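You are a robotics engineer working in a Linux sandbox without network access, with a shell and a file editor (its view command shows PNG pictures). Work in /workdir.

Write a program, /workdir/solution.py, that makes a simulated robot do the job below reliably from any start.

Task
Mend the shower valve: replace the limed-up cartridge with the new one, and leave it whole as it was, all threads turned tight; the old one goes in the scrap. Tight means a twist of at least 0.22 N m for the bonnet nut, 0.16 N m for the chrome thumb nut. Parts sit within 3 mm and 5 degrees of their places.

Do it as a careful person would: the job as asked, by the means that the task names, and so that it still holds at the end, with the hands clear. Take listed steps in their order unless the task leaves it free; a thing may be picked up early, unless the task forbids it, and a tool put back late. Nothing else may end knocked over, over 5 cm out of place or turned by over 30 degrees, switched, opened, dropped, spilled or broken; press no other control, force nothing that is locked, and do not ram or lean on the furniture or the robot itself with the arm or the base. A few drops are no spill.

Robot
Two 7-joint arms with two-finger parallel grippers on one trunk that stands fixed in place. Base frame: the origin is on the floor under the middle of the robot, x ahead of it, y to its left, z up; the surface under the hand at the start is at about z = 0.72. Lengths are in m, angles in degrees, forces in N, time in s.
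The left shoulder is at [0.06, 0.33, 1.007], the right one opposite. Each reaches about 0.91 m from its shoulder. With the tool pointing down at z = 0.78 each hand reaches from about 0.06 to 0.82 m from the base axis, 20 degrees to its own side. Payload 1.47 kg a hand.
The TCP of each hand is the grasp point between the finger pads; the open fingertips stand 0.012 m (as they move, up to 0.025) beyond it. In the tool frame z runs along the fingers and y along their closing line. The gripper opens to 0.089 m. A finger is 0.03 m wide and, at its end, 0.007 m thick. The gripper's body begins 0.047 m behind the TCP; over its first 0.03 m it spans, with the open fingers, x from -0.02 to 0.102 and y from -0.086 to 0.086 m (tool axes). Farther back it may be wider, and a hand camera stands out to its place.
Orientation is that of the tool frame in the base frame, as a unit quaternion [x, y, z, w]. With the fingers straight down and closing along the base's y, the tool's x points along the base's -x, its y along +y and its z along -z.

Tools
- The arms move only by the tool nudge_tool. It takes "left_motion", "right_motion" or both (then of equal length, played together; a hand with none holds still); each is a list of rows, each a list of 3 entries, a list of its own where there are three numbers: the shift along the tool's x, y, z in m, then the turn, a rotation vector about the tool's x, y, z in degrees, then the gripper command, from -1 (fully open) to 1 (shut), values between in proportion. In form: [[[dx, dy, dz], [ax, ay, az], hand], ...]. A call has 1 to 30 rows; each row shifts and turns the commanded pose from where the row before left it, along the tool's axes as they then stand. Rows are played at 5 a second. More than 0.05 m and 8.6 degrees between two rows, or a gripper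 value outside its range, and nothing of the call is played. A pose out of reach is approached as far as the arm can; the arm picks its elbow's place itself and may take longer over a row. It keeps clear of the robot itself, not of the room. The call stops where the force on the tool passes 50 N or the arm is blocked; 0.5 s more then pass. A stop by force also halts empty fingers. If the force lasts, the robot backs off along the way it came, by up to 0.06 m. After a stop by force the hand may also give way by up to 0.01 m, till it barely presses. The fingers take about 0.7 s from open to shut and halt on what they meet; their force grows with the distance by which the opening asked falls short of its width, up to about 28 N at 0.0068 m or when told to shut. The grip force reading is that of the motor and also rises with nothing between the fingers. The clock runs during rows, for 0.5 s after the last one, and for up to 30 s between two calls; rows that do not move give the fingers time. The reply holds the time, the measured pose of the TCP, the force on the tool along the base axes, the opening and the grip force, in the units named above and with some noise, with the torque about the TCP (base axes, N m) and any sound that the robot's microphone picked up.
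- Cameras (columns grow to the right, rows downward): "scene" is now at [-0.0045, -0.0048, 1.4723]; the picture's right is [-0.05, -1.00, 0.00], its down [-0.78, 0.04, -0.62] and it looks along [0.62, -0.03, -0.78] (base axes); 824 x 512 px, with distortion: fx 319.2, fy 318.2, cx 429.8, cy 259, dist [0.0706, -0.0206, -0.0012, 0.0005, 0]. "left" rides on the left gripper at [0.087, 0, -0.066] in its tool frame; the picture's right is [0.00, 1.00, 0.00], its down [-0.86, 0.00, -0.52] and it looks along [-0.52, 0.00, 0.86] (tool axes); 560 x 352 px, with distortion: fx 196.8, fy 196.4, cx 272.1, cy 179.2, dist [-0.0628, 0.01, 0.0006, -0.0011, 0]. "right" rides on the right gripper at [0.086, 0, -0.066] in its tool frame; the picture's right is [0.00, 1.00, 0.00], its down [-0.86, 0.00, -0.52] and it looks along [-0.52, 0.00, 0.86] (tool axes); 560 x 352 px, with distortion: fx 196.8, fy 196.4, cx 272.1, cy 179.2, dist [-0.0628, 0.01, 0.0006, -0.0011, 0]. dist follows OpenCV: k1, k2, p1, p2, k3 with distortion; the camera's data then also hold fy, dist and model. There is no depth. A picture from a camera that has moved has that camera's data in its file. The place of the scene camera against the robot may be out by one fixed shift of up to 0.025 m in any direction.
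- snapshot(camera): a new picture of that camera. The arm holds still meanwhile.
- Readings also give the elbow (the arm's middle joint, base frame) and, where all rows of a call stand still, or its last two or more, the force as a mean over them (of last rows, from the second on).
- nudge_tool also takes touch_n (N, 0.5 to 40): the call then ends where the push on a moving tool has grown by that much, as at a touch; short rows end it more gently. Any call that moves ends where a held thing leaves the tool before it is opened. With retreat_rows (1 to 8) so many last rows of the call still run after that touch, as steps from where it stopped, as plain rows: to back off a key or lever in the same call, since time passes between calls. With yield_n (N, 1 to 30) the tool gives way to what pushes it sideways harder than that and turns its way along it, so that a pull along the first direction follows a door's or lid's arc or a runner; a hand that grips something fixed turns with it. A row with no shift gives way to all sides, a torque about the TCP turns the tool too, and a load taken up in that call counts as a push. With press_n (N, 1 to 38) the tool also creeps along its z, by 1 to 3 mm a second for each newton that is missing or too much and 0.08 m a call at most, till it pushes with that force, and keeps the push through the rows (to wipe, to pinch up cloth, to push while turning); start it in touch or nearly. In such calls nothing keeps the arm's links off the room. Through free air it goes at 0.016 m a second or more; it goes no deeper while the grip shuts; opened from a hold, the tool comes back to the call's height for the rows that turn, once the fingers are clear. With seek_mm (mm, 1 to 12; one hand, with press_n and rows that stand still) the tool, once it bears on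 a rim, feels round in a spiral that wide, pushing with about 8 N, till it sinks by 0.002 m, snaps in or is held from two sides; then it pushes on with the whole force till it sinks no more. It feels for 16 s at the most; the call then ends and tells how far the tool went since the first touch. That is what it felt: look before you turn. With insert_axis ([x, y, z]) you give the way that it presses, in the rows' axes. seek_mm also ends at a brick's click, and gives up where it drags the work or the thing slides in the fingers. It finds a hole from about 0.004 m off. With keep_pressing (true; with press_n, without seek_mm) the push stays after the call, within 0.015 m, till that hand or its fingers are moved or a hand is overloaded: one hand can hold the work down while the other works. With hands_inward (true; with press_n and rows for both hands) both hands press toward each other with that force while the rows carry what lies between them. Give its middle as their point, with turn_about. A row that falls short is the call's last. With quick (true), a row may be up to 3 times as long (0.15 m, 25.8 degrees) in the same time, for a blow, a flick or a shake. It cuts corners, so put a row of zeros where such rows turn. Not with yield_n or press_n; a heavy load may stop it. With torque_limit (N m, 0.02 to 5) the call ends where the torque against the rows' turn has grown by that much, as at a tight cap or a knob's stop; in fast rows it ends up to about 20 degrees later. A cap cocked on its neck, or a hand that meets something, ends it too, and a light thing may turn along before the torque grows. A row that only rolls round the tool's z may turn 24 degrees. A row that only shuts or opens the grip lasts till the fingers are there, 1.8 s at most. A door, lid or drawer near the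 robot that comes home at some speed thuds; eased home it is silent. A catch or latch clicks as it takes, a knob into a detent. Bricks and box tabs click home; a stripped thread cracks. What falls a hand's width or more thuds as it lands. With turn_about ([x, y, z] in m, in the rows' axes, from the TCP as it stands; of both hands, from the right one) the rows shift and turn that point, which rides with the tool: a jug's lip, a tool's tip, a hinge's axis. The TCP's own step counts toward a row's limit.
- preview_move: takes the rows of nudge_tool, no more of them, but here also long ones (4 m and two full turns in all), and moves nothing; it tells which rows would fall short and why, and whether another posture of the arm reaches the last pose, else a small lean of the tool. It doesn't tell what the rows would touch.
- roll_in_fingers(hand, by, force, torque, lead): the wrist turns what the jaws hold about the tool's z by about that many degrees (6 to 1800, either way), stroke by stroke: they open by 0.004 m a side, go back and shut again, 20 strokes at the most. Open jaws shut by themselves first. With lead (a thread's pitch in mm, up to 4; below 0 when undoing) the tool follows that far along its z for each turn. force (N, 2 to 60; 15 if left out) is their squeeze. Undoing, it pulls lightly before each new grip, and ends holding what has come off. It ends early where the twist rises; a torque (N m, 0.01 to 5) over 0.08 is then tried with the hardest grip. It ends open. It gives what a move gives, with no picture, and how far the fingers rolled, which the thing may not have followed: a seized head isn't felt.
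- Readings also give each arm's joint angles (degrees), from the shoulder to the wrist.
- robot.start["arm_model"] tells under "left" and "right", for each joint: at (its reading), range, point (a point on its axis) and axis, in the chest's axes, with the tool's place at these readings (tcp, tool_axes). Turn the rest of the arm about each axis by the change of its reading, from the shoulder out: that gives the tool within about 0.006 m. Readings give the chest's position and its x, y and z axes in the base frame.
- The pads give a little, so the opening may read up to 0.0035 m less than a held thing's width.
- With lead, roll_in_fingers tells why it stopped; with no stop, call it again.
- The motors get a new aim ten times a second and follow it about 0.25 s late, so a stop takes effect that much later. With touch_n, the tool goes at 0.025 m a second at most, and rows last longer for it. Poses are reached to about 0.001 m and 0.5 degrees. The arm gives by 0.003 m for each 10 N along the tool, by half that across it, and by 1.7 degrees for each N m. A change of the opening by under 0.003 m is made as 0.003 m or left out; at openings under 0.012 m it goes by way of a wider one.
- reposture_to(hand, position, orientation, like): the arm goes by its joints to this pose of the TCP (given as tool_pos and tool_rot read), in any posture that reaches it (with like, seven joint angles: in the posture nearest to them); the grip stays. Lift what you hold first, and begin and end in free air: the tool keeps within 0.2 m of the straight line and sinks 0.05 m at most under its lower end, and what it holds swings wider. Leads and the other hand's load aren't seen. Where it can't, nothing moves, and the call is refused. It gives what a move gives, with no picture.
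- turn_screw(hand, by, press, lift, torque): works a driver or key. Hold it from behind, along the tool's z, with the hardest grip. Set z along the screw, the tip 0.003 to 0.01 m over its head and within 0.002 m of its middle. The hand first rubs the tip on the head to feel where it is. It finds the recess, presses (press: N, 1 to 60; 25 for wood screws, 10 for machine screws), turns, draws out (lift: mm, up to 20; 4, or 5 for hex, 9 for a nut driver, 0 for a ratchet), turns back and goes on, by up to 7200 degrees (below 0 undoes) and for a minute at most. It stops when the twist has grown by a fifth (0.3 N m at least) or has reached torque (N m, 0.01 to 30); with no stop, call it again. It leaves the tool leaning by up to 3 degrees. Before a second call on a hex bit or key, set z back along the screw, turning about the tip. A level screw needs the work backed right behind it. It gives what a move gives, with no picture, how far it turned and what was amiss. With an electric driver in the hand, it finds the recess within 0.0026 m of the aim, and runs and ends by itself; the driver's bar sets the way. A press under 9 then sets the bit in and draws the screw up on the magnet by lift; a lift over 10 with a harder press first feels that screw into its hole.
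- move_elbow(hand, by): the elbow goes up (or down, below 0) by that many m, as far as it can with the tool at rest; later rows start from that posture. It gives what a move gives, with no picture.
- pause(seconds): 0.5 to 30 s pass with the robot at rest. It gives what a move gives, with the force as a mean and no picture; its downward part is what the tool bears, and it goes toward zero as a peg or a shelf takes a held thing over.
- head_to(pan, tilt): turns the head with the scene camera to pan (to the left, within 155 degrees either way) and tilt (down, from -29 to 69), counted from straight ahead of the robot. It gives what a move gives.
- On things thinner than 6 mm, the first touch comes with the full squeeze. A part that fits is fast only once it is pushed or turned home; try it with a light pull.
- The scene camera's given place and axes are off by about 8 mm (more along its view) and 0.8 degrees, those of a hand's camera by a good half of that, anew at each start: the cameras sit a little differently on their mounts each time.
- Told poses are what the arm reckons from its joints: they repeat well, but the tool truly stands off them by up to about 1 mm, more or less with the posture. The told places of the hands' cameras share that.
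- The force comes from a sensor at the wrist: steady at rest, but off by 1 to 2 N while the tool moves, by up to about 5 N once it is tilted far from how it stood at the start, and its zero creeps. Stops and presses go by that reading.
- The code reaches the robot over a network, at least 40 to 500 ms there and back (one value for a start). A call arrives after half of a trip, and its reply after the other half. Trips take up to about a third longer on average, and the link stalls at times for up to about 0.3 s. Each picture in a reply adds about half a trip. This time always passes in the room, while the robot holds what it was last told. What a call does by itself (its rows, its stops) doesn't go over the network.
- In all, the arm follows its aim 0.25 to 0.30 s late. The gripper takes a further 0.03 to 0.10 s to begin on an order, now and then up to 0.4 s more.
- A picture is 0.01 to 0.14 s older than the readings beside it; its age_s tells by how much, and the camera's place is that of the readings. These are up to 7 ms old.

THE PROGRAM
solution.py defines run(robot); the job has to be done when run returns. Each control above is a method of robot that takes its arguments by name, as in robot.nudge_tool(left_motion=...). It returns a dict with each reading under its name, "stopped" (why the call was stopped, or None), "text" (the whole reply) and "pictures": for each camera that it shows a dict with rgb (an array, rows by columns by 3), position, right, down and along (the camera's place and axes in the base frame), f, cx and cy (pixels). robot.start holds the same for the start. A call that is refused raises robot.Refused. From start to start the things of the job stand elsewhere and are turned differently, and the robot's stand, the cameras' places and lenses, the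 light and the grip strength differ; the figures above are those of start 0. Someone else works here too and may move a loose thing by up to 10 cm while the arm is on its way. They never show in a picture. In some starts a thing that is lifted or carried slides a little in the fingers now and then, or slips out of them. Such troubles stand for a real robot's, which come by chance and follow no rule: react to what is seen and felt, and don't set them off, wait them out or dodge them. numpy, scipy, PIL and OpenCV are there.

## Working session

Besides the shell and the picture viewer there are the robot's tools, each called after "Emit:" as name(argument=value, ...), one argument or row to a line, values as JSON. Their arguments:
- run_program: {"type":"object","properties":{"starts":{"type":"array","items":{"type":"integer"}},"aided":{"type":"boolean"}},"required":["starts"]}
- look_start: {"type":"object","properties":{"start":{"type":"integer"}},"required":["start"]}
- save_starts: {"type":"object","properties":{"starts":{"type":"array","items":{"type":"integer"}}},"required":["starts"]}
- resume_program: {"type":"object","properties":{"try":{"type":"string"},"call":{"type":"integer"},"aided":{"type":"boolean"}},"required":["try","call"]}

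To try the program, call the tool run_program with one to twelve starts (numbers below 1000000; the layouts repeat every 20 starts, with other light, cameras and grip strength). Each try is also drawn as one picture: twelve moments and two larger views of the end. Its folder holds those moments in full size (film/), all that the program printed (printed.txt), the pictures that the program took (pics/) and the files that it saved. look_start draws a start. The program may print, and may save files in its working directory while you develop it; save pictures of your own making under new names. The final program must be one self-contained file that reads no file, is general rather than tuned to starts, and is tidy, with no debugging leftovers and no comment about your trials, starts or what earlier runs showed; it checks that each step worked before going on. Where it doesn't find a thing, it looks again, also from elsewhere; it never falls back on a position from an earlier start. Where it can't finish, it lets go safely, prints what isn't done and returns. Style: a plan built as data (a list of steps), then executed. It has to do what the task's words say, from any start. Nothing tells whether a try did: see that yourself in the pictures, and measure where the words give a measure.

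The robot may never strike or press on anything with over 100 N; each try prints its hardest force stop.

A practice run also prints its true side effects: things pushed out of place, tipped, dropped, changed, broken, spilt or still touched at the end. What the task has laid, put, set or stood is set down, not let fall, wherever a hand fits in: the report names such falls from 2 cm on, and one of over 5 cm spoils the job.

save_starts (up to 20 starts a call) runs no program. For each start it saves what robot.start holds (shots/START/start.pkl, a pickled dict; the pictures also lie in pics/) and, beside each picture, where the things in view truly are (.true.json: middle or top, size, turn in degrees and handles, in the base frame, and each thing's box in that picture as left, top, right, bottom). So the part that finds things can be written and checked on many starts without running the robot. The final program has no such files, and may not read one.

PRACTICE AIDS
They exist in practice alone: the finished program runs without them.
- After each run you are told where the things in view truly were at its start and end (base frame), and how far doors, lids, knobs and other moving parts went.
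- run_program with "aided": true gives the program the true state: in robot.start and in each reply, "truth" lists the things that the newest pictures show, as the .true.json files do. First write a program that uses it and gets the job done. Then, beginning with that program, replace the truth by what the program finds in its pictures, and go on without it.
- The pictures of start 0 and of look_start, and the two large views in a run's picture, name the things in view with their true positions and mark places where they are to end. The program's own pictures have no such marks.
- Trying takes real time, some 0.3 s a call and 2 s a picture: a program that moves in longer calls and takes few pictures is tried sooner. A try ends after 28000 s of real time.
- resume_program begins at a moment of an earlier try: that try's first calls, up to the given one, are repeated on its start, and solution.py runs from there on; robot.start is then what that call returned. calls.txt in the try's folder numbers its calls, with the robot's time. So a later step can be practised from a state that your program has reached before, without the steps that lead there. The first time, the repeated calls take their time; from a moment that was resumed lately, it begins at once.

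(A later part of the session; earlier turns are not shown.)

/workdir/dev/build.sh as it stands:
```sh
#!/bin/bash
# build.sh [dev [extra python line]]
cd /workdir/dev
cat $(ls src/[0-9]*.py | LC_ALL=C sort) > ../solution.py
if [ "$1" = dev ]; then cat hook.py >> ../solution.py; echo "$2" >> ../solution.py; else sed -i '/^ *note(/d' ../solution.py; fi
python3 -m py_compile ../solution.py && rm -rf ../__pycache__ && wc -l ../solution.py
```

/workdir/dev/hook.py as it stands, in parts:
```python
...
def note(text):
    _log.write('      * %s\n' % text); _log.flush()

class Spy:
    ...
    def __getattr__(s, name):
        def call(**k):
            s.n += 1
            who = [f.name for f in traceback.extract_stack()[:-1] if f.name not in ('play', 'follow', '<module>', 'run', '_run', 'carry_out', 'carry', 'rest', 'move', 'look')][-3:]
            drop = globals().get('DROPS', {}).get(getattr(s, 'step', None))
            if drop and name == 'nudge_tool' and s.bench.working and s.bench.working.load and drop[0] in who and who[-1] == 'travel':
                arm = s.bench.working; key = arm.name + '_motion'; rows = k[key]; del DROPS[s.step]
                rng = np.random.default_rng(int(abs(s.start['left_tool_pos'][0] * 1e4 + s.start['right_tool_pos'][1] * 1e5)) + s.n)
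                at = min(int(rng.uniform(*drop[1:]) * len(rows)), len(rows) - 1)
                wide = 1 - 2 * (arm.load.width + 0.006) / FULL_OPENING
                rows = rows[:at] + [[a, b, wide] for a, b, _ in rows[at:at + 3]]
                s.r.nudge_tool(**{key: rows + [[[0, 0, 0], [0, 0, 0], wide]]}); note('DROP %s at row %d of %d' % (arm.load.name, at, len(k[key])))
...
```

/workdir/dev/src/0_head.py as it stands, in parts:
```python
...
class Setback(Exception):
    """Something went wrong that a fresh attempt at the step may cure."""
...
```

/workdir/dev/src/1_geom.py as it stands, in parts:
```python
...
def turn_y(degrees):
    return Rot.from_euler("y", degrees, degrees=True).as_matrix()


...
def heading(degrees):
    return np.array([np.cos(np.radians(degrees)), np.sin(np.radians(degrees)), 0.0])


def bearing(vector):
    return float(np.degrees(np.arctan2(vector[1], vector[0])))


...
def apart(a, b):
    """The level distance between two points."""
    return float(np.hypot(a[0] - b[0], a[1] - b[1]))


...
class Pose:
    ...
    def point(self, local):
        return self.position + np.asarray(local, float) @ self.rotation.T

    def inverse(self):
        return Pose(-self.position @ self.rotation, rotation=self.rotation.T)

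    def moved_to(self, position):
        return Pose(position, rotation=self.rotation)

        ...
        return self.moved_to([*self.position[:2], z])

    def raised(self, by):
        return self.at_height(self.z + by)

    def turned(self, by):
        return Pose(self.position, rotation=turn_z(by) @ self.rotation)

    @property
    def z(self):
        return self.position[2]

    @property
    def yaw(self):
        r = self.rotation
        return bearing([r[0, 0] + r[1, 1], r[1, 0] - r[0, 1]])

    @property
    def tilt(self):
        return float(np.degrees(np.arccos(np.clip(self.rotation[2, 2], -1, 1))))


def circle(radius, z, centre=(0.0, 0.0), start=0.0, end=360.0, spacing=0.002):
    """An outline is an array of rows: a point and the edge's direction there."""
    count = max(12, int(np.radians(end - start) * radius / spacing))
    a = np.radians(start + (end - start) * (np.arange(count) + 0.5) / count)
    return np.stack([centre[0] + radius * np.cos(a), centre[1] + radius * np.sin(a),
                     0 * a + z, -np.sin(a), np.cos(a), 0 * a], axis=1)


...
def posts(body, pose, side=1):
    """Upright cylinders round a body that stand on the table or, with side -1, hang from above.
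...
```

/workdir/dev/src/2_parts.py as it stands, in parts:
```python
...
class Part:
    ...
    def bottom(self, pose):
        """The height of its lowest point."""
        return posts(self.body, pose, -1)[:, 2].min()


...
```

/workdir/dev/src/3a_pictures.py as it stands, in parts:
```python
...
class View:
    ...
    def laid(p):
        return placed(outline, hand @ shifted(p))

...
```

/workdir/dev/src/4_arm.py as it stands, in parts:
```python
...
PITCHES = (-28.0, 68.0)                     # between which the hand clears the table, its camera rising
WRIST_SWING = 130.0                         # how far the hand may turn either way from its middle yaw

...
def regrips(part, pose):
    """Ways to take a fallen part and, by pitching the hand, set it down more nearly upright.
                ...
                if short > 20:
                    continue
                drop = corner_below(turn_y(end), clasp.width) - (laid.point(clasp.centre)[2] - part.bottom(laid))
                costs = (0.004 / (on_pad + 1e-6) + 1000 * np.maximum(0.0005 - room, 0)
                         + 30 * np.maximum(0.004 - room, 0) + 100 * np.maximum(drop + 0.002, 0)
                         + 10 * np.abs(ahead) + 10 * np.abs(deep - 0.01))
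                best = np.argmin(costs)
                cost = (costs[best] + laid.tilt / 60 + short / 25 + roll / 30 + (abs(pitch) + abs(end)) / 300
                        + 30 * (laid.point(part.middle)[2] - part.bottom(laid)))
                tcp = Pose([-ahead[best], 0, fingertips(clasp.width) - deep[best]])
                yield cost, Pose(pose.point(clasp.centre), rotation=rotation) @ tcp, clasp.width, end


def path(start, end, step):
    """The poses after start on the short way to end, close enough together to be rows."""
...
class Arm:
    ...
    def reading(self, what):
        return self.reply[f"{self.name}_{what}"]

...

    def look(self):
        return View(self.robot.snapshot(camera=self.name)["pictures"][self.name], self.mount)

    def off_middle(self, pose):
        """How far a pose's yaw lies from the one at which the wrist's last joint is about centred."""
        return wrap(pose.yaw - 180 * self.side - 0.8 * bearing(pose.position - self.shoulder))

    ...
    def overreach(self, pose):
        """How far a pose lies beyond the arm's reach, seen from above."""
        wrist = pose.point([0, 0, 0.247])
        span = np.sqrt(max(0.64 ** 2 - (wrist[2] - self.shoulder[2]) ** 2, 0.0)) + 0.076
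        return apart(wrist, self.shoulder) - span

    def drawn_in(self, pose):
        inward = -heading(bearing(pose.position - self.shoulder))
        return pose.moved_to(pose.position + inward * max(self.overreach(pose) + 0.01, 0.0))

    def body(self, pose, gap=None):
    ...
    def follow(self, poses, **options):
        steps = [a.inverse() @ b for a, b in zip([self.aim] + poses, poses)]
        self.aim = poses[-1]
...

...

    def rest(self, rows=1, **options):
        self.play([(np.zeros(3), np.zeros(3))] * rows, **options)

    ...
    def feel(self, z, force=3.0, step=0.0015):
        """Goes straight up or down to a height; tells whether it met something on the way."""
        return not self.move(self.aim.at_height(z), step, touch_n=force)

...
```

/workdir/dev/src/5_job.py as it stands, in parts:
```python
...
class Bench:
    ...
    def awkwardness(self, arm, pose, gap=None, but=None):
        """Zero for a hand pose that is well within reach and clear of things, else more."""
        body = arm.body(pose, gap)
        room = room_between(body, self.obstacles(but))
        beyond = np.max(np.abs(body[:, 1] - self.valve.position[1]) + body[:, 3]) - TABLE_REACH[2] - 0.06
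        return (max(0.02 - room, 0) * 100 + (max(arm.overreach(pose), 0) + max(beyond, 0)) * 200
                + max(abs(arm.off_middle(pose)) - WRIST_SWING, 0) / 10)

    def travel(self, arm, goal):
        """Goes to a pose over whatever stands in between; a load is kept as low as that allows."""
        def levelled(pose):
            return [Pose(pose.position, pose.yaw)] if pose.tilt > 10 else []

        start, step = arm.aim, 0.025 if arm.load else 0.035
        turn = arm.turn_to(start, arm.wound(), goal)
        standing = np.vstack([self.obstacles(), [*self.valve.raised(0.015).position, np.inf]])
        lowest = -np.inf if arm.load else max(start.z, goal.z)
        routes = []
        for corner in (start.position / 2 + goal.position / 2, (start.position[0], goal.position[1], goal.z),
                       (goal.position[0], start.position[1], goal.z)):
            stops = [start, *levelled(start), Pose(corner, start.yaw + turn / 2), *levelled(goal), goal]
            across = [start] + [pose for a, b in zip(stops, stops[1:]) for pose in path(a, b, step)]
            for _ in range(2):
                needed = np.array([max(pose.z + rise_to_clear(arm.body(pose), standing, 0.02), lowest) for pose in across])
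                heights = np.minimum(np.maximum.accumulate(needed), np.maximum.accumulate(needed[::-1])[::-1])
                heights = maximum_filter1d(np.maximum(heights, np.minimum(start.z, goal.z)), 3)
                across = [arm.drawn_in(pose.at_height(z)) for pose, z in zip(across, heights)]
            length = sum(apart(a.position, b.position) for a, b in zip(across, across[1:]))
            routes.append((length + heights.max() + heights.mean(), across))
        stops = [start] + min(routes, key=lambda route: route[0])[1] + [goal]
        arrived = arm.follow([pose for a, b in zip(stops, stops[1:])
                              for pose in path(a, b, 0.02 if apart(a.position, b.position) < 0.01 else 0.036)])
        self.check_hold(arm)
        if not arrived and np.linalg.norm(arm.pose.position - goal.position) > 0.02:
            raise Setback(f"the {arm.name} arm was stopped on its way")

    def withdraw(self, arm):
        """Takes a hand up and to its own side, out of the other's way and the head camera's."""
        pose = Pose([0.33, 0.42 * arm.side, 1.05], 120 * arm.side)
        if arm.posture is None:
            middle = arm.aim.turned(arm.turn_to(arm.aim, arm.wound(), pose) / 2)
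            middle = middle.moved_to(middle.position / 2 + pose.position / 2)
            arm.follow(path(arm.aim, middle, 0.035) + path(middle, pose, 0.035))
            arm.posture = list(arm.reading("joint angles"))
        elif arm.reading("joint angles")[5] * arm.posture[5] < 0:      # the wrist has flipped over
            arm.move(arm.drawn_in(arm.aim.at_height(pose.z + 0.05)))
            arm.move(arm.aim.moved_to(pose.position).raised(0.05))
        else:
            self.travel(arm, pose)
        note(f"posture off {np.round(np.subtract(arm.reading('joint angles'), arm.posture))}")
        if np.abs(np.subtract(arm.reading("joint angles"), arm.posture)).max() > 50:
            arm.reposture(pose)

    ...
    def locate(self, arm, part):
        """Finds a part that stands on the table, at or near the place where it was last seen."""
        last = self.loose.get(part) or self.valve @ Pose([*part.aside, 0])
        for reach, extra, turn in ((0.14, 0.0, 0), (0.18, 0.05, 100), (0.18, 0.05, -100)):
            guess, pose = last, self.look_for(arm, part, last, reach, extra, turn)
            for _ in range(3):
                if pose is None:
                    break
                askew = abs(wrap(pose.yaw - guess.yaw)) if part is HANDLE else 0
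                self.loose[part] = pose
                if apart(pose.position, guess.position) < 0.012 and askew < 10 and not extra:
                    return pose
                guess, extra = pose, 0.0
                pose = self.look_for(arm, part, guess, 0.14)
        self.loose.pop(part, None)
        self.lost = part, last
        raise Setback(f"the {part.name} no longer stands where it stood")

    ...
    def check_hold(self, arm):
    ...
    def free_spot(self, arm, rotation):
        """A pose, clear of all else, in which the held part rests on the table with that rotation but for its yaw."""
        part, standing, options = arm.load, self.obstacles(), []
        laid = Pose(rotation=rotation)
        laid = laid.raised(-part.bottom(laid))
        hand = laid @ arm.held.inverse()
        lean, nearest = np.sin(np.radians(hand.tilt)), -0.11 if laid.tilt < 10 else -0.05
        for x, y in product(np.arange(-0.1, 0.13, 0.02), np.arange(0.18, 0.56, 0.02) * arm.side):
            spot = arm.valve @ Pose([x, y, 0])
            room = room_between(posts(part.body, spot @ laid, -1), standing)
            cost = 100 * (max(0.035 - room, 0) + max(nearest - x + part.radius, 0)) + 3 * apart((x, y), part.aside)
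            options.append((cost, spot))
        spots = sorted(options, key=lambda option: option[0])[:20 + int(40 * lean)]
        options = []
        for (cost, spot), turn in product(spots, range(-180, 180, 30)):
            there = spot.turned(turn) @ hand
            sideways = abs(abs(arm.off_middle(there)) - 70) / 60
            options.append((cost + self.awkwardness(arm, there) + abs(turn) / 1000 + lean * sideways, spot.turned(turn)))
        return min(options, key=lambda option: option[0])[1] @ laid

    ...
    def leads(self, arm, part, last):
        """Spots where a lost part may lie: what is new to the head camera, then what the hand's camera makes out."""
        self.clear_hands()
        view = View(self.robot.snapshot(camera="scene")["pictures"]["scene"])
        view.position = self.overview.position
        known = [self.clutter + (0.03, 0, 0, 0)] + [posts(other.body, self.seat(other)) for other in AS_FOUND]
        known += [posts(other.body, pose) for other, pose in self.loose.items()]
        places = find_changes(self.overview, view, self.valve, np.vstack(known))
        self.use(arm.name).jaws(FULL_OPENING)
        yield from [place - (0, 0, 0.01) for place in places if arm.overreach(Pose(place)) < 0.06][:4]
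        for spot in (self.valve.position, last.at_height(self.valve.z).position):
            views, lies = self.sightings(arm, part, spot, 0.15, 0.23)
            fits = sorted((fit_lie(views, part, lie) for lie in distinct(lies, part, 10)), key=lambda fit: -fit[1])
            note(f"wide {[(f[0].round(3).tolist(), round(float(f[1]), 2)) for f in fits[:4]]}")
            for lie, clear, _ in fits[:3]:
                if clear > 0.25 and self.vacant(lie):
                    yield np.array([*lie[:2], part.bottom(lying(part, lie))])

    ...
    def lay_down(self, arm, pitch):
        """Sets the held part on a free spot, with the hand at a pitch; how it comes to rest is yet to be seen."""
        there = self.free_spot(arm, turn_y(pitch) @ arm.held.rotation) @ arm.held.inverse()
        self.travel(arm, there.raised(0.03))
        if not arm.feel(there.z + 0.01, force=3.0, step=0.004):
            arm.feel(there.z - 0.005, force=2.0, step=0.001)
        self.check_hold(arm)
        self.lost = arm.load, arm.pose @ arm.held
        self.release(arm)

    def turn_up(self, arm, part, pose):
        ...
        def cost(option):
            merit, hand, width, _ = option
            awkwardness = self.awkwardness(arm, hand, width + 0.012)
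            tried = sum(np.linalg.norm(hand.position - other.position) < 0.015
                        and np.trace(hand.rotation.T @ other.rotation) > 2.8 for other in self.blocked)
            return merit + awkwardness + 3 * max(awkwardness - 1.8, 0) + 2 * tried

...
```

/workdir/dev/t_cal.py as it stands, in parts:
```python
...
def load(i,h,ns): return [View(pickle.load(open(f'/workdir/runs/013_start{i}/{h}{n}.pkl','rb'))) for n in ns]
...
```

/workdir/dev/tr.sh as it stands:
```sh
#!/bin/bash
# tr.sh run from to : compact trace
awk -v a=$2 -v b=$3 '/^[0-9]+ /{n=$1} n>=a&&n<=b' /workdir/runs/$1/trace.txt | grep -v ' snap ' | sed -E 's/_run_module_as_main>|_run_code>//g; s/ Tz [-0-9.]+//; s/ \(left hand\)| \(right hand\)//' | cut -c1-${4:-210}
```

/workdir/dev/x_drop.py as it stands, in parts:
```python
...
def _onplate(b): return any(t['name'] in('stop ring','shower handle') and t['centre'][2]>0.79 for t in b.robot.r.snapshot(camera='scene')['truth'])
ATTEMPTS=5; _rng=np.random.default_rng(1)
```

```bash
cd /workdir/dev; cp -r src src_v3; python3 - <<'E'
import re
def sub(f,a,b,n=1):
    s=open(f).read(); assert s.count(a)>=1,(f,a); assert n!=1 or s.count(a)==1,(f,a,s.count(a)); open(f,'w').write(s.replace(a,b))
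A='src/4_arm.py'; J='src/5_job.py'
sub(A,'''                        + 30 * (laid.point(part.middle)[2] - part.bottom(laid)))
''','''                        + 30 * (laid.point(part.middle)[2] - part.bottom(laid))
                        + 1.5 * (laid.tilt > max(pose.tilt - 30, 25)))
''')
sub(A,'''        """How far a pose lies beyond the arm's reach, seen from above."""
        wrist = pose.point([0, 0, 0.247])
        span = np.sqrt(max(0.64 ** 2 - (wrist[2] - self.shoulder[2]) ** 2, 0.0)) + 0.076
        return apart(wrist, self.shoulder) - span

    def drawn_in(self, pose):
        inward = -heading(bearing(pose.position - self.shoulder))
        return pose.moved_to(pose.position + inward * max(self.overreach(pose) + 0.01, 0.0))
''','''        """How far a pose lies beyond the arm's easy reach or, below zero, too near its shoulder."""
        wrist = pose.point([0, 0, WRIST_LENGTH])
        span = np.sqrt(max(0.64 ** 2 - (wrist[2] - self.shoulder[2]) ** 2, 0.0)) + 0.066
        distance = apart(wrist, self.shoulder)
        return distance - float(np.clip(distance, 0.21, span))

    def within_reach(self, pose):
        return pose.moved_to(pose.position - self.overreach(pose) * heading(bearing(pose.position - self.shoulder)))
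''')
sub(A,'''WRIST_SWING =''','''WRIST_LENGTH = 0.247                        # from the TCP to the wrist
WRIST_SWING =''')
sub(A,'''    def look(self):
''','''    @property
    def elbow_out(self):
        """How far the elbow has swung out of the upright plane through shoulder and wrist."""
        across = heading(bearing(self.pose.point([0, 0, WRIST_LENGTH]) - self.shoulder) + 90)
        return abs(across @ (self.reading("elbow") - self.shoulder))

    def look(self):
''')
sub(A,'''    def rest(self, rows=1''','''    def raise_elbow(self):
        self.reply = self.robot.move_elbow(hand=self.name, by=0.3)

    def rest(self, rows=1''')
sub(J,'drawn_in','within_reach',0)
sub(J,'(max(arm.overreach(pose), 0) + max(beyond, 0)) * 200','(max(abs(arm.overreach(pose)) - 0.01, 0) + max(beyond, 0)) * 200')
sub(J,'''    def travel(self, arm, goal):
        """Goes to a pose over whatever stands in between; a load is kept as low as that allows."""
''','''    def route(self, arm, goal):
        """The way to a pose over whatever stands in between; a load is kept as low as that allows."""
''')
sub(J,'''        arrived = arm.follow([pose for a, b in zip(stops, stops[1:])
                              for pose in path(a, b, 0.02 if apart(a.position, b.position) < 0.01 else 0.036)])
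        self.check_hold(arm)
        if not arrived and np.linalg.norm(arm.pose.position - goal.position) > 0.02:
            raise Setback(f"the {arm.name} arm was stopped on its way")
''','''        return [start] + [pose for a, b in zip(stops, stops[1:])
                          for pose in path(a, b, 0.02 if apart(a.position, b.position) < 0.01 else 0.036)]

    def cross(self, arm, goal):
        """Goes to a pose by its route, or back again if it is stopped."""
        poses = self.route(arm, goal)
        arrived = arm.follow(poses[1:])
        self.check_hold(arm)
        if not arrived and difference(arm.pose, goal) > 0.025:
            reached = int(np.argmin([difference(arm.pose, pose) for pose in poses]))
            arm.follow(path(arm.aim, poses[reached], 0.02) + poses[:reached][::-1])
            raise Setback(f"the {arm.name} arm was stopped on its way")

    def travel(self, arm, goal):
        """The same, but an empty arm first brings its elbow up, lest its shoulder run into a stop."""
        if not arm.load and abs(arm.reading("joint angles")[2]) > 90:
            self.withdraw(arm)
        elif not arm.load and arm.elbow_out > 0.08:
            arm.raise_elbow()
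        self.cross(arm, goal)
''')
sub(J,'''            arm.posture = list(arm.reading("joint angles"))
        elif''','''        elif''')
sub(J,'''            self.travel(arm, pose)
        note(f"posture off''','''            self.cross(arm, pose)
        arm.raise_elbow()
        arm.posture = arm.posture or list(arm.reading("joint angles"))
        note(f"posture off''')
sub(J,'''if arm.overreach(Pose(place)) < 0.06][:4]''','''
                    if abs(arm.overreach(Pose(place))) < 0.07 and arm.side * place[1] > -0.25][:4]''')
sub(J,'''for place in places 
''','''for place in places
''')
sub(J,'''        lean, nearest = np.sin''','''        next_hand = min(regrips(part, laid), key=lambda option: option[0])[1] if laid.tilt > 30 else hand
        lean, nearest = np.sin''')
sub(J,'''            there = spot.turned(turn) @ hand
            sideways = abs(abs(arm.off_middle(there)) - 70) / 60
            options.append((cost + self.awkwardness(arm, there) + abs(turn) / 1000 + lean * sideways, spot.turned(turn)))
''','''            spot = spot.turned(turn)
            cost += self.awkwardness(arm, spot @ hand) + lean * abs(abs(arm.off_middle(spot @ hand)) - 70) / 60
            cost += max(abs(arm.off_middle(spot @ next_hand)) - WRIST_SWING + 15, 0) / 15
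            options.append((cost + abs(turn) / 1000, spot))
''')
sub(J,'''        there = self.free_spot(arm, turn_y(pitch) @ arm.held.rotation) @ arm.held.inverse()
        self.travel(arm, there.raised(0.03))
        if not arm.feel(there.z + 0.01, force=3.0, step=0.004):
            arm.feel(there.z - 0.005, force=2.0, step=0.001)
        self.check_hold(arm)
''','''        for _ in range(3):
            there = self.free_spot(arm, turn_y(pitch) @ arm.held.rotation) @ arm.held.inverse()
            self.travel(arm, there.raised(0.035))
            if not arm.feel(there.z + 0.012, force=3.0, step=0.004):
                arm.feel(there.z - 0.005, force=2.0, step=0.001)
            self.check_hold(arm)
            if arm.pose.z < there.z + 0.012:
                break
            self.clutter = np.vstack([self.clutter, posts(arm.load.body, arm.pose @ arm.held)])
''')
sub(J,'''            tried = sum(np.linalg.norm(hand.position - other.position) < 0.015
                        and np.trace(hand.rotation.T @ other.rotation) > 2.8 for other in self.blocked)
''','''            tried = sum(difference(hand, other) < 0.025 for other in self.blocked)
''')
sub('src/1_geom.py','''def circle(radius''','''def difference(a, b):
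    """How far two poses lie apart, counting a degree as a millimetre."""
    turn = Rot.from_matrix(a.rotation.T @ b.rotation).magnitude()
    return float(np.linalg.norm(a.position - b.position) + np.degrees(turn) / 1000)


def circle(radius''')
E
python3 t_rg.py | cut -c1-110 | grep -v 't 20\|t 16'; grep -n 'overreach' src/*.py
```

```text
left thumb nut  t180 s   0 cost 3.95 pitch   -8 roll   0 end   68 -> tilt 104  u   4.0 deep   1.0 drop  -2.2 w
left thumb nut  t 90 s   0 cost 1.29 pitch  -22 roll   0 end   68 -> tilt   0  u   8.0 deep   3.0 drop  -1.9 w
left thumb nut  t 53 s   0 cost 1.04 pitch   49 roll   0 end   -4 -> tilt   0  u   8.0 deep   5.0 drop  -2.9 w
left thumb nut  t160 s   0 cost 2.73 pitch   -4 roll   0 end   66 -> tilt  90  u   6.0 deep   4.0 drop  -2.2 w
stop ring       t 90 s   0 cost 1.27 pitch  -22 roll   0 end   68 -> tilt   0  u  10.0 deep   2.0 drop  -0.1 w
bonnet nut      t180 s   0 cost 2.86 pitch  -24 roll   0 end   66 -> tilt  90  u   0.0 deep   5.0 drop -10.9 w
bonnet nut      t 90 s   0 cost 0.98 pitch  -22 roll   0 end   68 -> tilt   0  u   6.0 deep  10.0 drop  -2.4 w
handle          t180 s   0 cost 2.68 pitch  -24 roll   0 end   66 -> tilt  90  u  -0.0 deep   8.0 drop  -5.0 w
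handle          t160 s   0 cost 2.54 pitch   44 roll   0 end  -26 -> tilt  90  u  -0.0 deep  10.0 drop  -6.4 w
handle          t 90 s 109 cost 3.03 pitch  -14 roll -19 end   68 -> tilt   8  u -10.0 deep   1.0 drop  -0.3 w
handle          t 90 s-109 cost 3.03 pitch  -14 roll  19 end   68 -> tilt   8  u -10.0 deep   1.0 drop  -0.3 w
handle          t 90 s   0 cost 0.97 pitch  -22 roll   0 end   68 -> tilt   0  u   6.0 deep   8.0 drop  -2.2 w
handle          t 90 s 180 cost 0.97 pitch  -22 roll   0 end   68 -> tilt   0  u   6.0 deep   8.0 drop  -2.2 w
face plate      t 30 s   0 cost 0.69 pitch   30 roll   0 end    0 -> tilt   0  u   0.0 deep   9.0 drop  -2.5 w
new cartridge   t 90 s   0 cost 1.10 pitch  -22 roll   0 end   68 -> tilt   0  u  -0.0 deep   8.0 drop -67.1 w
new cartridge   t 97 s   0 cost 1.48 pitch  -25 roll   0 end   68 -> tilt   4  u   0.0 deep   5.0 drop -69.2 w
new cartridge   t 78 s   0 cost 1.04 pitch  -26 roll   0 end   52 -> tilt   0  u   0.0 deep  10.0 drop -66.0 w
new cartridge   t 50 s   0 cost 0.95 pitch   -2 roll   0 end   48 -> tilt   0  u   0.0 deep  10.0 drop -66.2 w
src/4_arm.py:136:    def overreach(self, pose):
src/4_arm.py:144:        return pose.moved_to(pose.position - self.overreach(pose) * heading(bearing(pose.position - self.shoulder)))
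src/5_job.py:37:        return (max(0.02 - room, 0) * 100 + (max(abs(arm.overreach(pose)) - 0.01, 0) + max(beyond, 0)) * 200
src/5_job.py:532:                    if abs(arm.overreach(Pose(place))) < 0.07 and arm.side * place[1] > -0.25][:4]
```

```bash
cd /workdir/dev; sed -i 's/ATTEMPTS=5/ATTEMPTS=4/' x_drop.py; ./build.sh dev "$(cat x_drop.py)"; cat > sumr.sh <<'E'
#!/bin/bash
# sumr.sh prefix : drops, regrips and setbacks
for d in /workdir/runs/$1*; do echo "## $(basename $d) $(grep -c '^[0-9]' $d/trace.txt) calls, elbow $(grep -c raise_elbow $d/trace.txt) repost $(grep -c '>reposture' $d/trace.txt)"
awk '/^[0-9]+ /{n=$1} /^==/{if(l)print l; l=""; st=substr($0,4)} /DROP/{l=l sprintf("%s@%d[%s] ", "", n, st); d=1} /T /&&d==1&&0{} /\* close/{l=l "c"} /\* wide/{l=l "W"} /\* regrip/{l=l sprintf("R(%s,%s>%s)",$9,$7,$11)} /PRINT/&&!/mended/{m=$0; sub(/.*: the /,"",m); if(m~/slipped/)m="slip"; l=l " <" m "> "} END{if(l)print l}' $d/trace.txt | cut -c1-420; done
E
chmod +x sumr.sh
```

```text
1793 ../solution.py
```

Emit:
run_program(
  starts=[0,5,7],
  aided=true,
)

```text
start 0: the program ran to its end; ended at 1014 s after 270 calls; force stops 0; side effects: none; picture: runs/027_start0/film.png
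truly, at the start (base frame, m): new cartridge middle [0.526, -0.301, 0.77], turned -111.0 degrees; face plate middle [0.525, -0.05, 0.814], turned -90.0 degrees; shower handle middle [0.505, -0.05, 0.85], turned -90.0 degrees; chrome thumb nut middle [0.525, 0.01, 0.814], turned -90.0 degrees; chrome thumb nut middle [0.525, -0.11, 0.814], turned -90.0 degrees; scrap top [0.685, 0.31, 0.724], turned -90.0 degrees
truly, at the end (base frame, m): new cartridge middle [0.505, -0.31, 0.77], turned -90.0 degrees; face plate middle [0.506, 0.21, 0.73], turned -90.0 degrees; stop ring middle [0.566, 0.371, 0.725], turned 0.0 degrees; shower handle middle [0.477, 0.353, 0.735], turned -30.0 degrees; bonnet nut middle [0.566, 0.471, 0.735], turned -64.0 degrees; chrome thumb nut middle [0.488, 0.451, 0.727], turned -60.0 degrees; chrome thumb nut middle [0.547, -0.37, 0.727], turned 106.0 degrees; limed-up cartridge middle [0.624, 0.151, 0.77], turned -90.0 degrees; scrap top [0.685, 0.31, 0.724], turned -90.0 degrees
The valve is mended.

start 5: the program ran to its end; ended at 1057 s after 270 calls; force stops 0; side effects: none; picture: runs/027_start5/film.png
truly, at the start (base frame, m): new cartridge middle [0.408, -0.257, 0.77], turned -103.0 degrees; face plate middle [0.475, -0.05, 0.814], turned -90.0 degrees; stop ring middle [0.475, -0.05, 0.83], turned -90.0 degrees; shower handle middle [0.455, -0.05, 0.85], turned -90.0 degrees; chrome thumb nut middle [0.475, 0.01, 0.814], turned -90.0 degrees; chrome thumb nut middle [0.475, -0.11, 0.814], turned -90.0 degrees; scrap top [0.635, 0.31, 0.724], turned -90.0 degrees; scrap tray middle [0.635, 0.31, 0.735], turned -90.0 degrees; shower valve leaflet middle [0.736, -0.121, 0.853], turned -87.0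 degrees
truly, at the end (base frame, m): new cartridge middle [0.434, -0.37, 0.77], turned -90.0 degrees; face plate middle [0.455, 0.21, 0.73], turned -90.0 degrees; stop ring middle [0.515, 0.369, 0.725], turned -30.0 degrees; shower handle middle [0.425, 0.353, 0.735], turned -30.0 degrees; bonnet nut middle [0.514, 0.47, 0.735], turned 120.0 degrees; chrome thumb nut middle [0.435, 0.45, 0.727], turned -60.0 degrees; chrome thumb nut middle [0.476, -0.31, 0.727], turned 135.0 degrees; limed-up cartridge middle [0.573, 0.151, 0.77], turned -120.0 degrees; scrap top [0.635, 0.31, 0.724], turned -90.0 degrees; shower valve leaflet middle [0.736, -0.121, 0.853], turned -87.0 degrees
The valve is mended.

start 7: the program ran to its end; ended at 1022 s after 265 calls; force stops 0; side effects: none; picture: runs/027_start7/film.png
truly, at the start (base frame, m): new cartridge middle [0.717, -0.307, 0.77], turned 133.0 degrees; face plate middle [0.525, -0.1, 0.814], turned -90.0 degrees; shower handle middle [0.505, -0.1, 0.85], turned -90.0 degrees; chrome thumb nut middle [0.525, -0.04, 0.814], turned -90.0 degrees; chrome thumb nut middle [0.525, -0.16, 0.814], turned -90.0 degrees; scrap top [0.685, 0.26, 0.724], turned -90.0 degrees
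truly, at the end (base frame, m): new cartridge middle [0.483, -0.421, 0.77], turned -90.0 degrees; face plate middle [0.505, 0.16, 0.73], turned -90.0 degrees; stop ring middle [0.565, 0.319, 0.725], turned -33.0 degrees; shower handle middle [0.476, 0.303, 0.735], turned -30.0 degrees; bonnet nut middle [0.566, 0.419, 0.735], turned 117.0 degrees; chrome thumb nut middle [0.485, 0.401, 0.727], turned -60.0 degrees; chrome thumb nut middle [0.526, -0.36, 0.727], turned -76.0 degrees; limed-up cartridge middle [0.624, 0.099, 0.77], turned -90.0 degrees; scrap top [0.685, 0.26, 0.724], turned -90.0 degrees
The valve is mended.
```

```bash
cd /workdir/dev; ./sumr.sh 027
```

```text
## 027_start0 270 calls, elbow 6 repost 0
## 027_start5 270 calls, elbow 7 repost 0
## 027_start7 265 calls, elbow 7 repost 0
```

```bash
cd /workdir/dev; sed -i "s/'carry', 'rest', 'move', 'look')/'carry', 'rest', 'move', 'look', 'cross')/" hook.py; ./build.sh dev "$(cat x_drop.py)"; grep -h 'raise_elbow\|posture' ../runs/027_start5/trace.txt | cut -c1-150
```

```text
1793 ../solution.py
2 t5 l survey>withdraw>raise_elbow p 0.3293 0.4200 1.0504 e -0.1 0.1 120.3 F -0.1 -0.4 0.1 Tz -0.01 g 0.0888 0 j7 -70 left hand out of reach, approach
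      * posture off [0. 0. 0. 0. 0. 0. 0.]
4 t11 r survey>withdraw>raise_elbow p 0.3296 -0.4195 1.0500 e 0.0 0.0 -120.0 F -0.1 0.1 0.1 Tz 0.01 g 0.0888 0 j7 -66 right hand out of reach, approac
      * posture off [0. 0. 0. 0. 0. 0. 0.]
22 t52 r use>withdraw>raise_elbow p 0.3309 -0.4201 1.0491 e 0.0 0.3 -120.1 F 0.2 0.2 -0.1 Tz 0.00 g 0.0000 23 j7 -73 right hand out of reach, approach
      * posture off [-13.   2.   9.   0.   6.  -1.  -7.]
130 t460 l use>withdraw>raise_elbow p 0.3293 0.4218 1.0499 e -0.0 0.3 119.7 F -0.1 -0.2 0.2 Tz 0.02 g 0.0384 0 j7 -72 left hand out of reach, approach
      * posture off [-1.  0.  1.  0.  1. -0. -2.]
168 t722 r use>withdraw>raise_elbow p 0.3297 -0.4216 1.0485 e -0.1 0.2 -120.0 F -0.2 0.7 0.2 Tz 0.00 g 0.0381 0 j7 -85 right hand out of reach, approa
      * posture off [-35.   2.  25.   0.  16.  -1. -18.]
214 t927 l look_for>travel>raise_elbow p 0.5135 0.4712 0.7749 e 0.1 0.1 -59.8 F -0.4 0.1 -0.4 Tz 0.03 g 0.0669 0 j7 89 left hand out of reach, approac
256 t1027 l use>withdraw>raise_elbow p 0.3286 0.4199 1.0495 e -0.2 -0.1 120.0 F 0.1 -0.1 0.3 Tz 0.04 g 0.0240 0 j7 -76 left hand out of reach, approac
      * posture off [-12.   1.   9.   0.   6.  -1.  -6.]
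```

Emit:
run_program(
  starts=[0,5,7],
  aided=true,
)

```text
start 0: the program ran to its end; ended at 2594 s after 825 calls; force stops 0; side effects: valve nut1 on the floor; valve worn was dropped, not set down; picture: runs/028_start0/film.png
truly, at the start (base frame, m): new cartridge middle [0.526, -0.301, 0.77], turned -111.0 degrees; face plate middle [0.525, -0.05, 0.814], turned -90.0 degrees; shower handle middle [0.505, -0.05, 0.85], turned -90.0 degrees; chrome thumb nut middle [0.525, 0.01, 0.814], turned -90.0 degrees; chrome thumb nut middle [0.525, -0.11, 0.814], turned -90.0 degrees; scrap top [0.685, 0.31, 0.724], turned -90.0 degrees
truly, at the end (base frame, m): new cartridge middle [0.528, -0.324, 0.77], turned -114.0 degrees; face plate middle [0.506, 0.491, 0.73], turned 119.0 degrees; stop ring middle [0.509, 0.251, 0.725], turned -40.0 degrees; shower handle middle [0.469, 0.362, 0.735], turned -123.0 degrees; bonnet nut middle [0.583, 0.298, 0.735], turned -44.0 degrees; chrome thumb nut middle [0.459, 0.148, 0.727], turned 122.0 degrees; chrome thumb nut middle [0.52, -0.702, 0.011], turned -60.0 degrees; limed-up cartridge middle [0.564, 0.191, 0.77], turned 79.0 degrees; scrap top [0.685, 0.31, 0.724], turned -90.0 degrees
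take off the handle: the handle slipped out of the fingers
again 0 handle: the handle slipped out of the fingers
take off the stop ring: the stop ring slipped out of the fingers
again 0 stop ring: the stop ring slipped out of the fingers
undo the left thumb nut: the left thumb nut slipped out of the fingers
again 0 left thumb nut: the left thumb nut slipped out of the fingers
undo the right thumb nut: the right thumb nut slipped out of the fingers
undo the right thumb nut: the right thumb nut was not found
undo the right thumb nut: the right thumb nut was not found
undo the right thumb nut: the right thumb nut was not found
TROUBLE undo the right thumb nut 4 attempts failed
take off the face plate: the face plate slipped out of the fingers
again 0 face plate: the face plate slipped out of the fingers
undo the bonnet nut: the bonnet nut slipped out of the fingers
again 0 bonnet nut: the bonnet nut slipped out of the fingers
put the old cartridge in the scrap: the old cartridge slipped out of the fingers
again 0 old cartridge: the old cartridge slipped out of the fingers
again 0 new cartridge: the new cartridge slipped out of the fingers
The valve is mended.

start 5: the program ran to its end; ended at 3031 s after 921 calls; force stops 0; side effects: none; picture: runs/028_start5/film.png
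truly, at the start (base frame, m): new cartridge middle [0.408, -0.257, 0.77], turned -103.0 degrees; face plate middle [0.475, -0.05, 0.814], turned -90.0 degrees; stop ring middle [0.475, -0.05, 0.83], turned -90.0 degrees; shower handle middle [0.455, -0.05, 0.85], turned -90.0 degrees; chrome thumb nut middle [0.475, 0.01, 0.814], turned -90.0 degrees; chrome thumb nut middle [0.475, -0.11, 0.814], turned -90.0 degrees; scrap top [0.635, 0.31, 0.724], turned -90.0 degrees; scrap tray middle [0.635, 0.31, 0.735], turned -90.0 degrees; shower valve leaflet middle [0.736, -0.121, 0.853], turned -87.0 degrees
truly, at the end (base frame, m): new cartridge middle [0.476, -0.329, 0.77], turned 94.0 degrees; face plate middle [0.576, 0.509, 0.73], turned -159.0 degrees; stop ring middle [0.496, 0.389, 0.725], turned -46.0 degrees; shower handle middle [0.499, 0.278, 0.735], turned 3.0 degrees; bonnet nut middle [0.511, 0.191, 0.735], turned -54.0 degrees; chrome thumb nut middle [0.441, 0.464, 0.727], turned 76.0 degrees; chrome thumb nut middle [0.527, -0.293, 0.727], turned -28.0 degrees; limed-up cartridge middle [0.477, 0.221, 0.77], turned -41.0 degrees; scrap top [0.635, 0.31, 0.724], turned -90.0 degrees; shower valve leaflet middle [0.736, -0.121, 0.853], turned -87.0 degrees
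take off the handle: the handle slipped out of the fingers
again 0 handle: the handle slipped out of the fingers
take off the stop ring: the stop ring slipped out of the fingers
again 0 stop ring: the stop ring slipped out of the fingers
undo the left thumb nut: the left thumb nut slipped out of the fingers
undo the left thumb nut: the fingers did not close on the left thumb nut
again 0 left thumb nut: the left thumb nut slipped out of the fingers
undo the right thumb nut: the right thumb nut slipped out of the fingers
again 0 right thumb nut: the right thumb nut slipped out of the fingers
take off the face plate: the face plate slipped out of the fingers
again 0 face plate: the face plate slipped out of the fingers
undo the bonnet nut: the bonnet nut slipped out of the fingers
again 0 bonnet nut: the bonnet nut slipped out of the fingers
put the old cartridge in the scrap: the old cartridge slipped out of the fingers
again 0 old cartridge: the old cartridge slipped out of the fingers
again 0 new cartridge: the new cartridge slipped out of the fingers
The valve is mended.

start 7: the program ran to its end; ended at 2681 s after 877 calls; force stops 0; side effects: valve nut1 on the floor; picture: runs/028_start7/film.png
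truly, at the start (base frame, m): new cartridge middle [0.717, -0.307, 0.77], turned 133.0 degrees; face plate middle [0.525, -0.1, 0.814], turned -90.0 degrees; shower handle middle [0.505, -0.1, 0.85], turned -90.0 degrees; chrome thumb nut middle [0.525, -0.04, 0.814], turned -90.0 degrees; chrome thumb nut middle [0.525, -0.16, 0.814], turned -90.0 degrees; scrap top [0.685, 0.26, 0.724], turned -90.0 degrees
truly, at the end (base frame, m): new cartridge middle [0.53, -0.37, 0.77], turned 162.0 degrees; face plate middle [0.604, 0.46, 0.73], turned 108.0 degrees; stop ring middle [0.532, 0.206, 0.725], turned -96.0 degrees; shower handle middle [0.531, 0.294, 0.735], turned -121.0 degrees; bonnet nut middle [0.499, 0.102, 0.735], turned -148.0 degrees; chrome thumb nut middle [0.472, 0.441, 0.727], turned 155.0 degrees; limed-up cartridge middle [0.52, 0.155, 0.77], turned -8.0 degrees; scrap top [0.685, 0.26, 0.724], turned -90.0 degrees
take off the handle: the handle slipped out of the fingers
again 0 handle: the handle slipped out of the fingers
take off the stop ring: the stop ring slipped out of the fingers
again 0 stop ring: the stop ring slipped out of the fingers
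undo the left thumb nut: the left thumb nut slipped out of the fingers
again 0 left thumb nut: the left thumb nut slipped out of the fingers
undo the right thumb nut: the right thumb nut slipped out of the fingers
undo the right thumb nut: the right thumb nut was not found
undo the right thumb nut: the right thumb nut was not found
undo the right thumb nut: the right thumb nut was not found
TROUBLE undo the right thumb nut 4 attempts failed
take off the face plate: the face plate slipped out of the fingers
again 0 face plate: the face plate slipped out of the fingers
undo the bonnet nut: the bonnet nut slipped out of the fingers
again 0 bonnet nut: the bonnet nut slipped out of the fingers
put the old cartridge in the scrap: the old cartridge slipped out of the fingers
again 0 old cartridge: the old cartridge slipped out of the fingers
again 0 new cartridge: the new cartridge slipped out of the fingers
The valve is mended.
```

```bash
cd /workdir/dev; ./sumr.sh 028
```

```text
## 028_start0 809 calls, elbow 41 repost 0
@42[take off the handle]  <slip> cR(0.083,8>-8.0)c
@90[again 0 handle]  <slip> cR(0.083,20>68.0)c
@138[take off the stop ring]  <slip> c
@161[again 0 stop ring]  <slip> c
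@190[undo the left thumb nut]  <slip> ccR(0.024,4>68.0)cc
@250[again 0 left thumb nut]  <slip> c
@283[undo the right thumb nut]  <slip> ccccWcccWccc <right thumb nut was not found> cccWcccWcccc <right thumb nut was not found> cccWccccWcccc <right thumb nut was not found>  <      * PRINT TROUBLE undo the right thumb nut 4 attempts failed> 
@558[take off the face plate]  <slip> cR(0.04,17>24.0)c
@605[again 0 face plate]  <slip> cR(0.04,1>4.0)c
@654[undo the bonnet nut]  <slip> c
@679[again 0 bonnet nut]  <slip> c
@701[put the old cartridge in the scrap]  <slip> ccR(0.035,25>68.0)cc
@759[again 0 old cartridge]  <slip> cc
@792[again 0 new cartridge]  <slip> c
## 028_start5 906 calls, elbow 41 repost 1
@42[take off the handle]  <slip> ccR(0.044,24>66.0)cccR(0.044,23>68.0)c
@132[again 0 handle]  <slip> c
@153[take off the stop ring]  <slip> c
@177[again 0 stop ring]  <slip> cR(0.032,0>0.0)c
@226[undo the left thumb nut]  <slip> cR(0.014,2>-2.0) <fingers did not close on the left thumb nut> cR(0.024,10>68.0)cc
@297[again 0 left thumb nut]  <slip> cR(0.024,8>-8.0)ccR(0.024,8>68.0)c
@378[undo the right thumb nut]  <slip> ccccWccccWcR(0.024,12>68.0)c
@496[again 0 right thumb nut]  <slip> c
@522[take off the face plate]  <slip> ccR(0.04,5>16.0)c
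@576[again 0 face plate]  <slip> ccR(0.04,15>0.0)c
@636[undo the bonnet nut]  <slip> c
@662[again 0 bonnet nut]  <slip> c
@684[put the old cartridge in the scrap]  <slip> ccR(0.012,42>42.0)ccR(0.012,28>68.0)c
@767[again 0 old cartridge]  <slip> ccccWcccccWc
@869[again 0 new cartridge]  <slip> cR(0.035,23>68.0)c
## 028_start7 861 calls, elbow 39 repost 1
@43[take off the handle]  <slip> c
@66[again 0 handle]  <slip> cR(0.083,49>-28.0)c
@112[take off the stop ring]  <slip> c
@136[again 0 stop ring]  <slip> c
@165[undo the left thumb nut]  <slip> cR(0.024,8>68.0)c
@215[again 0 left thumb nut]  <slip> cR(0.024,8>68.0)c
@269[undo the right thumb nut]  <slip> ccccWccccWccc <right thumb nut was not found> ccccWccccWcccc <right thumb nut was not found> ccccWccccWccc <right thumb nut was not found>  <      * PRINT TROUBLE undo the right thumb nut 4 attempts failed> 
@565[take off the face plate]  <slip> ccR(0.04,5>20.0)c
@618[again 0 face plate]  <slip> cR(0.04,0>4.0)c
@672[undo the bonnet nut]  <slip> ccR(0.053,24>24.0)c
@726[again 0 bonnet nut]  <slip> c
@747[put the old cartridge in the scrap]  <slip> ccR(0.012,24>68.0)cc
@808[again 0 old cartridge]  <slip> cc
@841[again 0 new cartridge]  <slip> cc
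```

```bash
cd /workdir/dev; ./tr.sh 028_start5 378 470 260 | grep '\* \|T ' | grep -v posture; echo; ./tr.sh 028_start5 767 862 260 | grep '\* \|T ' | grep -v posture; echo; ./tr.sh 028_start7 269 300 260 | grep '\* \|T ' | grep -v posture;  ./tr.sh 028_start0 283 300 260 | grep '\* \|T ' | grep -v posture
```

```text
        T chrome thumb nut 0.475 -0.110 0.842 y61 t0
      * DROP right thumb nut at row 22 of 30
        T chrome thumb nut 0.433 -0.284 0.727 y-131 t180
      * PRINT undo the right thumb nut: the right thumb nut slipped out of the fingers
      * changes [(0.088, [0.307, -0.557]), (0.074, [0.574, -0.668]), (0.065, [0.454, 0.241]), (0.055, [0.535, -0.668]), (0.054, [0.598, 0.385]), (0.052, [0.688, 0.265])]
      * close [0.3028, -0.5412, 0.7314, 0.5647, 96.1029, -0.0] 0.16
      * close [0.5681, -0.6903, 0.7322, 90.4198, 79.0829, -0.0] 0.16
        T bonnet nut 0.475 -0.050 0.789 y-90 t0
      * close [0.4851, 0.2491, 0.7317, 188.5751, 95.8412, 0.0] 0.16
      * close [0.5249, -0.6964, 0.7324, 89.9775, 83.0775, 0.0] 0.23
      * wide [([0.464, -0.005, 0.751, 197.165, 23.174, 0.0], 0.36), ([0.424, -0.18, 0.731, 219.228, 142.356, -0.0], 0.31), ([0.484, -0.052, 0.836, 166.477, 65.836, -0.0], 0.3), ([0.507, 0.034, 0.732, 272.487, 82.959, 0.0], 0.29)]
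      * close [0.4886, -0.0225, 0.7322, 261.0598, 0.0, 0.0] 0.27
      * close [0.4951, -0.0317, 0.7324, 172.9332, 100.7357, -0.0] 0.17
      * close [0.4231, -0.1796, 0.7316, 202.8958, 142.4232, -0.0] 0.33
      * close [0.4863, -0.0592, 0.809, 0.0891, 180.0, -0.0] 0.26
      * wide [([0.433, -0.285, 0.726, -6.686, 0.0, -0.0], 0.68), ([0.479, -0.177, 0.749, -2.579, -0.0, -0.0], 0.48), ([0.476, -0.17, 0.731, 129.665, 19.175, 0.0], 0.4), ([0.517, -0.186, 0.752, 163.248, 15.351, 0.0], 0.3)]
      * close [0.4328, -0.2842, 0.724, 4.9336, 180.0, -0.0] 0.56
      * regrip 3.96 awk 1.00 tilt 12 width 0.024 end 68.0
        T chrome thumb nut 0.433 -0.285 0.741 y-131 t180
        T chrome thumb nut 0.441 0.464 0.727 y76 t0
        T chrome thumb nut 0.479 -0.345 0.769 y-30 t100
        T chrome thumb nut 0.478 -0.345 0.745 y-30 t100
        T chrome thumb nut 0.478 -0.345 0.733 y-30 t100
        T chrome thumb nut 0.441 0.464 0.727 y76 t0
        T chrome thumb nut 0.463 -0.365 0.727 y-33 t0

        T limed-up cartridge 0.477 0.220 0.845 y-31 t0
      * DROP old cartridge at row 1 of 10
        T limed-up cartridge 0.477 0.221 0.770 y-41 t0
      * PRINT again 0 old cartridge: the old cartridge slipped out of the fingers
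      * changes [(0.074, [0.607, 0.388]), (0.071, [0.433, 0.268]), (0.06, [0.664, 0.379]), (0.06, [0.433, -0.176]), (0.06, [0.646, 0.388]), (0.058, [0.691, 0.388])]
      * close [0.5104, 0.3053, 0.7402, -1.8798, 0.0, -0.0] 0.32
      * close [0.4991, 0.295, 0.7414, -3.4991, 0.0, -0.0] 0.29
      * close [0.5879, 0.4024, 0.7424, 270.4918, 86.8333, 0.0] 0.15
      * close [0.4098, -0.2569, 0.7417, 217.3445, 0.0001, -0.0] 0.71
      * wide [([0.479, -0.09, 0.76, 274.497, 96.203, -0.0], 0.32), ([0.469, -0.158, 0.773, 89.213, 103.659, -0.0], 0.29), ([0.478, -0.149, 0.806, 84.283, 111.006, -0.0], 0.28), ([0.472, -0.015, 0.762, 93.519, 103.239, -0.0], 0.25)]
      * close [0.4717, -0.1518, 0.7948, 93.3364, 101.5926, 0.0] 0.36
      * close [0.4332, -0.168, 0.7364, 90.7108, 88.3041, -0.0] 0.35
      * close [0.4096, -0.257, 0.7416, 2.7839, -0.0003, 0.0] 0.69
      * close [0.5179, -0.168, 0.7377, 87.1269, 88.1552, 0.0] 0.35
      * close [0.5074, -0.1708, 0.7622, 89.87, 82.2756, 0.0] 0.25
      * wide [([0.478, 0.222, 0.742, -5.82, -0.0, -0.0], 0.49), ([0.508, 0.071, 0.757, 279.845, 82.487, 0.0], 0.36), ([0.432, 0.07, 0.737, 264.053, 80.862, 0.0], 0.34), ([0.508, 0.069, 0.737, 284.775, 82.875, -0.0], 0.32)]
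      * close [0.4788, 0.2226, 0.7417, -0.9044, 0.0, -0.0] 0.51
      * located new cartridge 0.4099 -0.2572 yaw -14.9

        T chrome thumb nut 0.524 -0.160 0.842 y19 t0
      * DROP right thumb nut at row 4 of 18
        T chrome thumb nut 0.735 -0.531 0.017 y-113 t65
      * PRINT undo the right thumb nut: the right thumb nut slipped out of the fingers
        T chrome thumb nut 0.868 -0.008 0.013 y-109 t90
      * changes [(0.658, [0.554, -0.673]), (0.64, [0.617, -0.718]), (0.49, [0.533, -0.709]), (0.138, [0.827, -0.694]), (0.126, [0.788, -0.682]), (0.092, [0.356, -0.718])]
        T chrome thumb nut 0.472 0.441 0.727 y155 t0
      * close [0.5337, -0.6763, 0.7297, -0.0131, 0.0, 0.0] 0.07
      * close [0.5826, -0.7469, 0.7324, 93.2919, 90.4497, -0.0] 0.04
      * close [0.5208, -0.7123, 0.7296, 0.0095, 0.0, 0.0] 0.04
        T chrome thumb nut 0.524 -0.110 0.842 y51 t1
      * DROP right thumb nut at row 17 of 30
        T new cartridge 0.527 -0.298 0.770 y-112 t0
        T chrome thumb nut 0.499 -0.679 0.013 y20 t86
      * PRINT undo the right thumb nut: the right thumb nut slipped out of the fingers
        T chrome thumb nut 0.507 -0.710 0.011 y-8 t48
        T chrome thumb nut 0.459 0.148 0.727 y122 t0
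        T chrome thumb nut 0.521 -0.697 0.011 y-69 t48
        T chrome thumb nut 0.520 -0.702 0.011 y-60 t48
      * changes [(0.152, [0.563, -0.668]), (0.123, [0.356, -0.56]), (0.112, [0.524, -0.668]), (0.081, [0.632, 0.25]), (0.074, [0.656, 0.37]), (0.067, [0.356, -0.488])]
      * close [0.5363, -0.6476, 0.7282, 0.3834, -0.0, 0.0] 0.23
```

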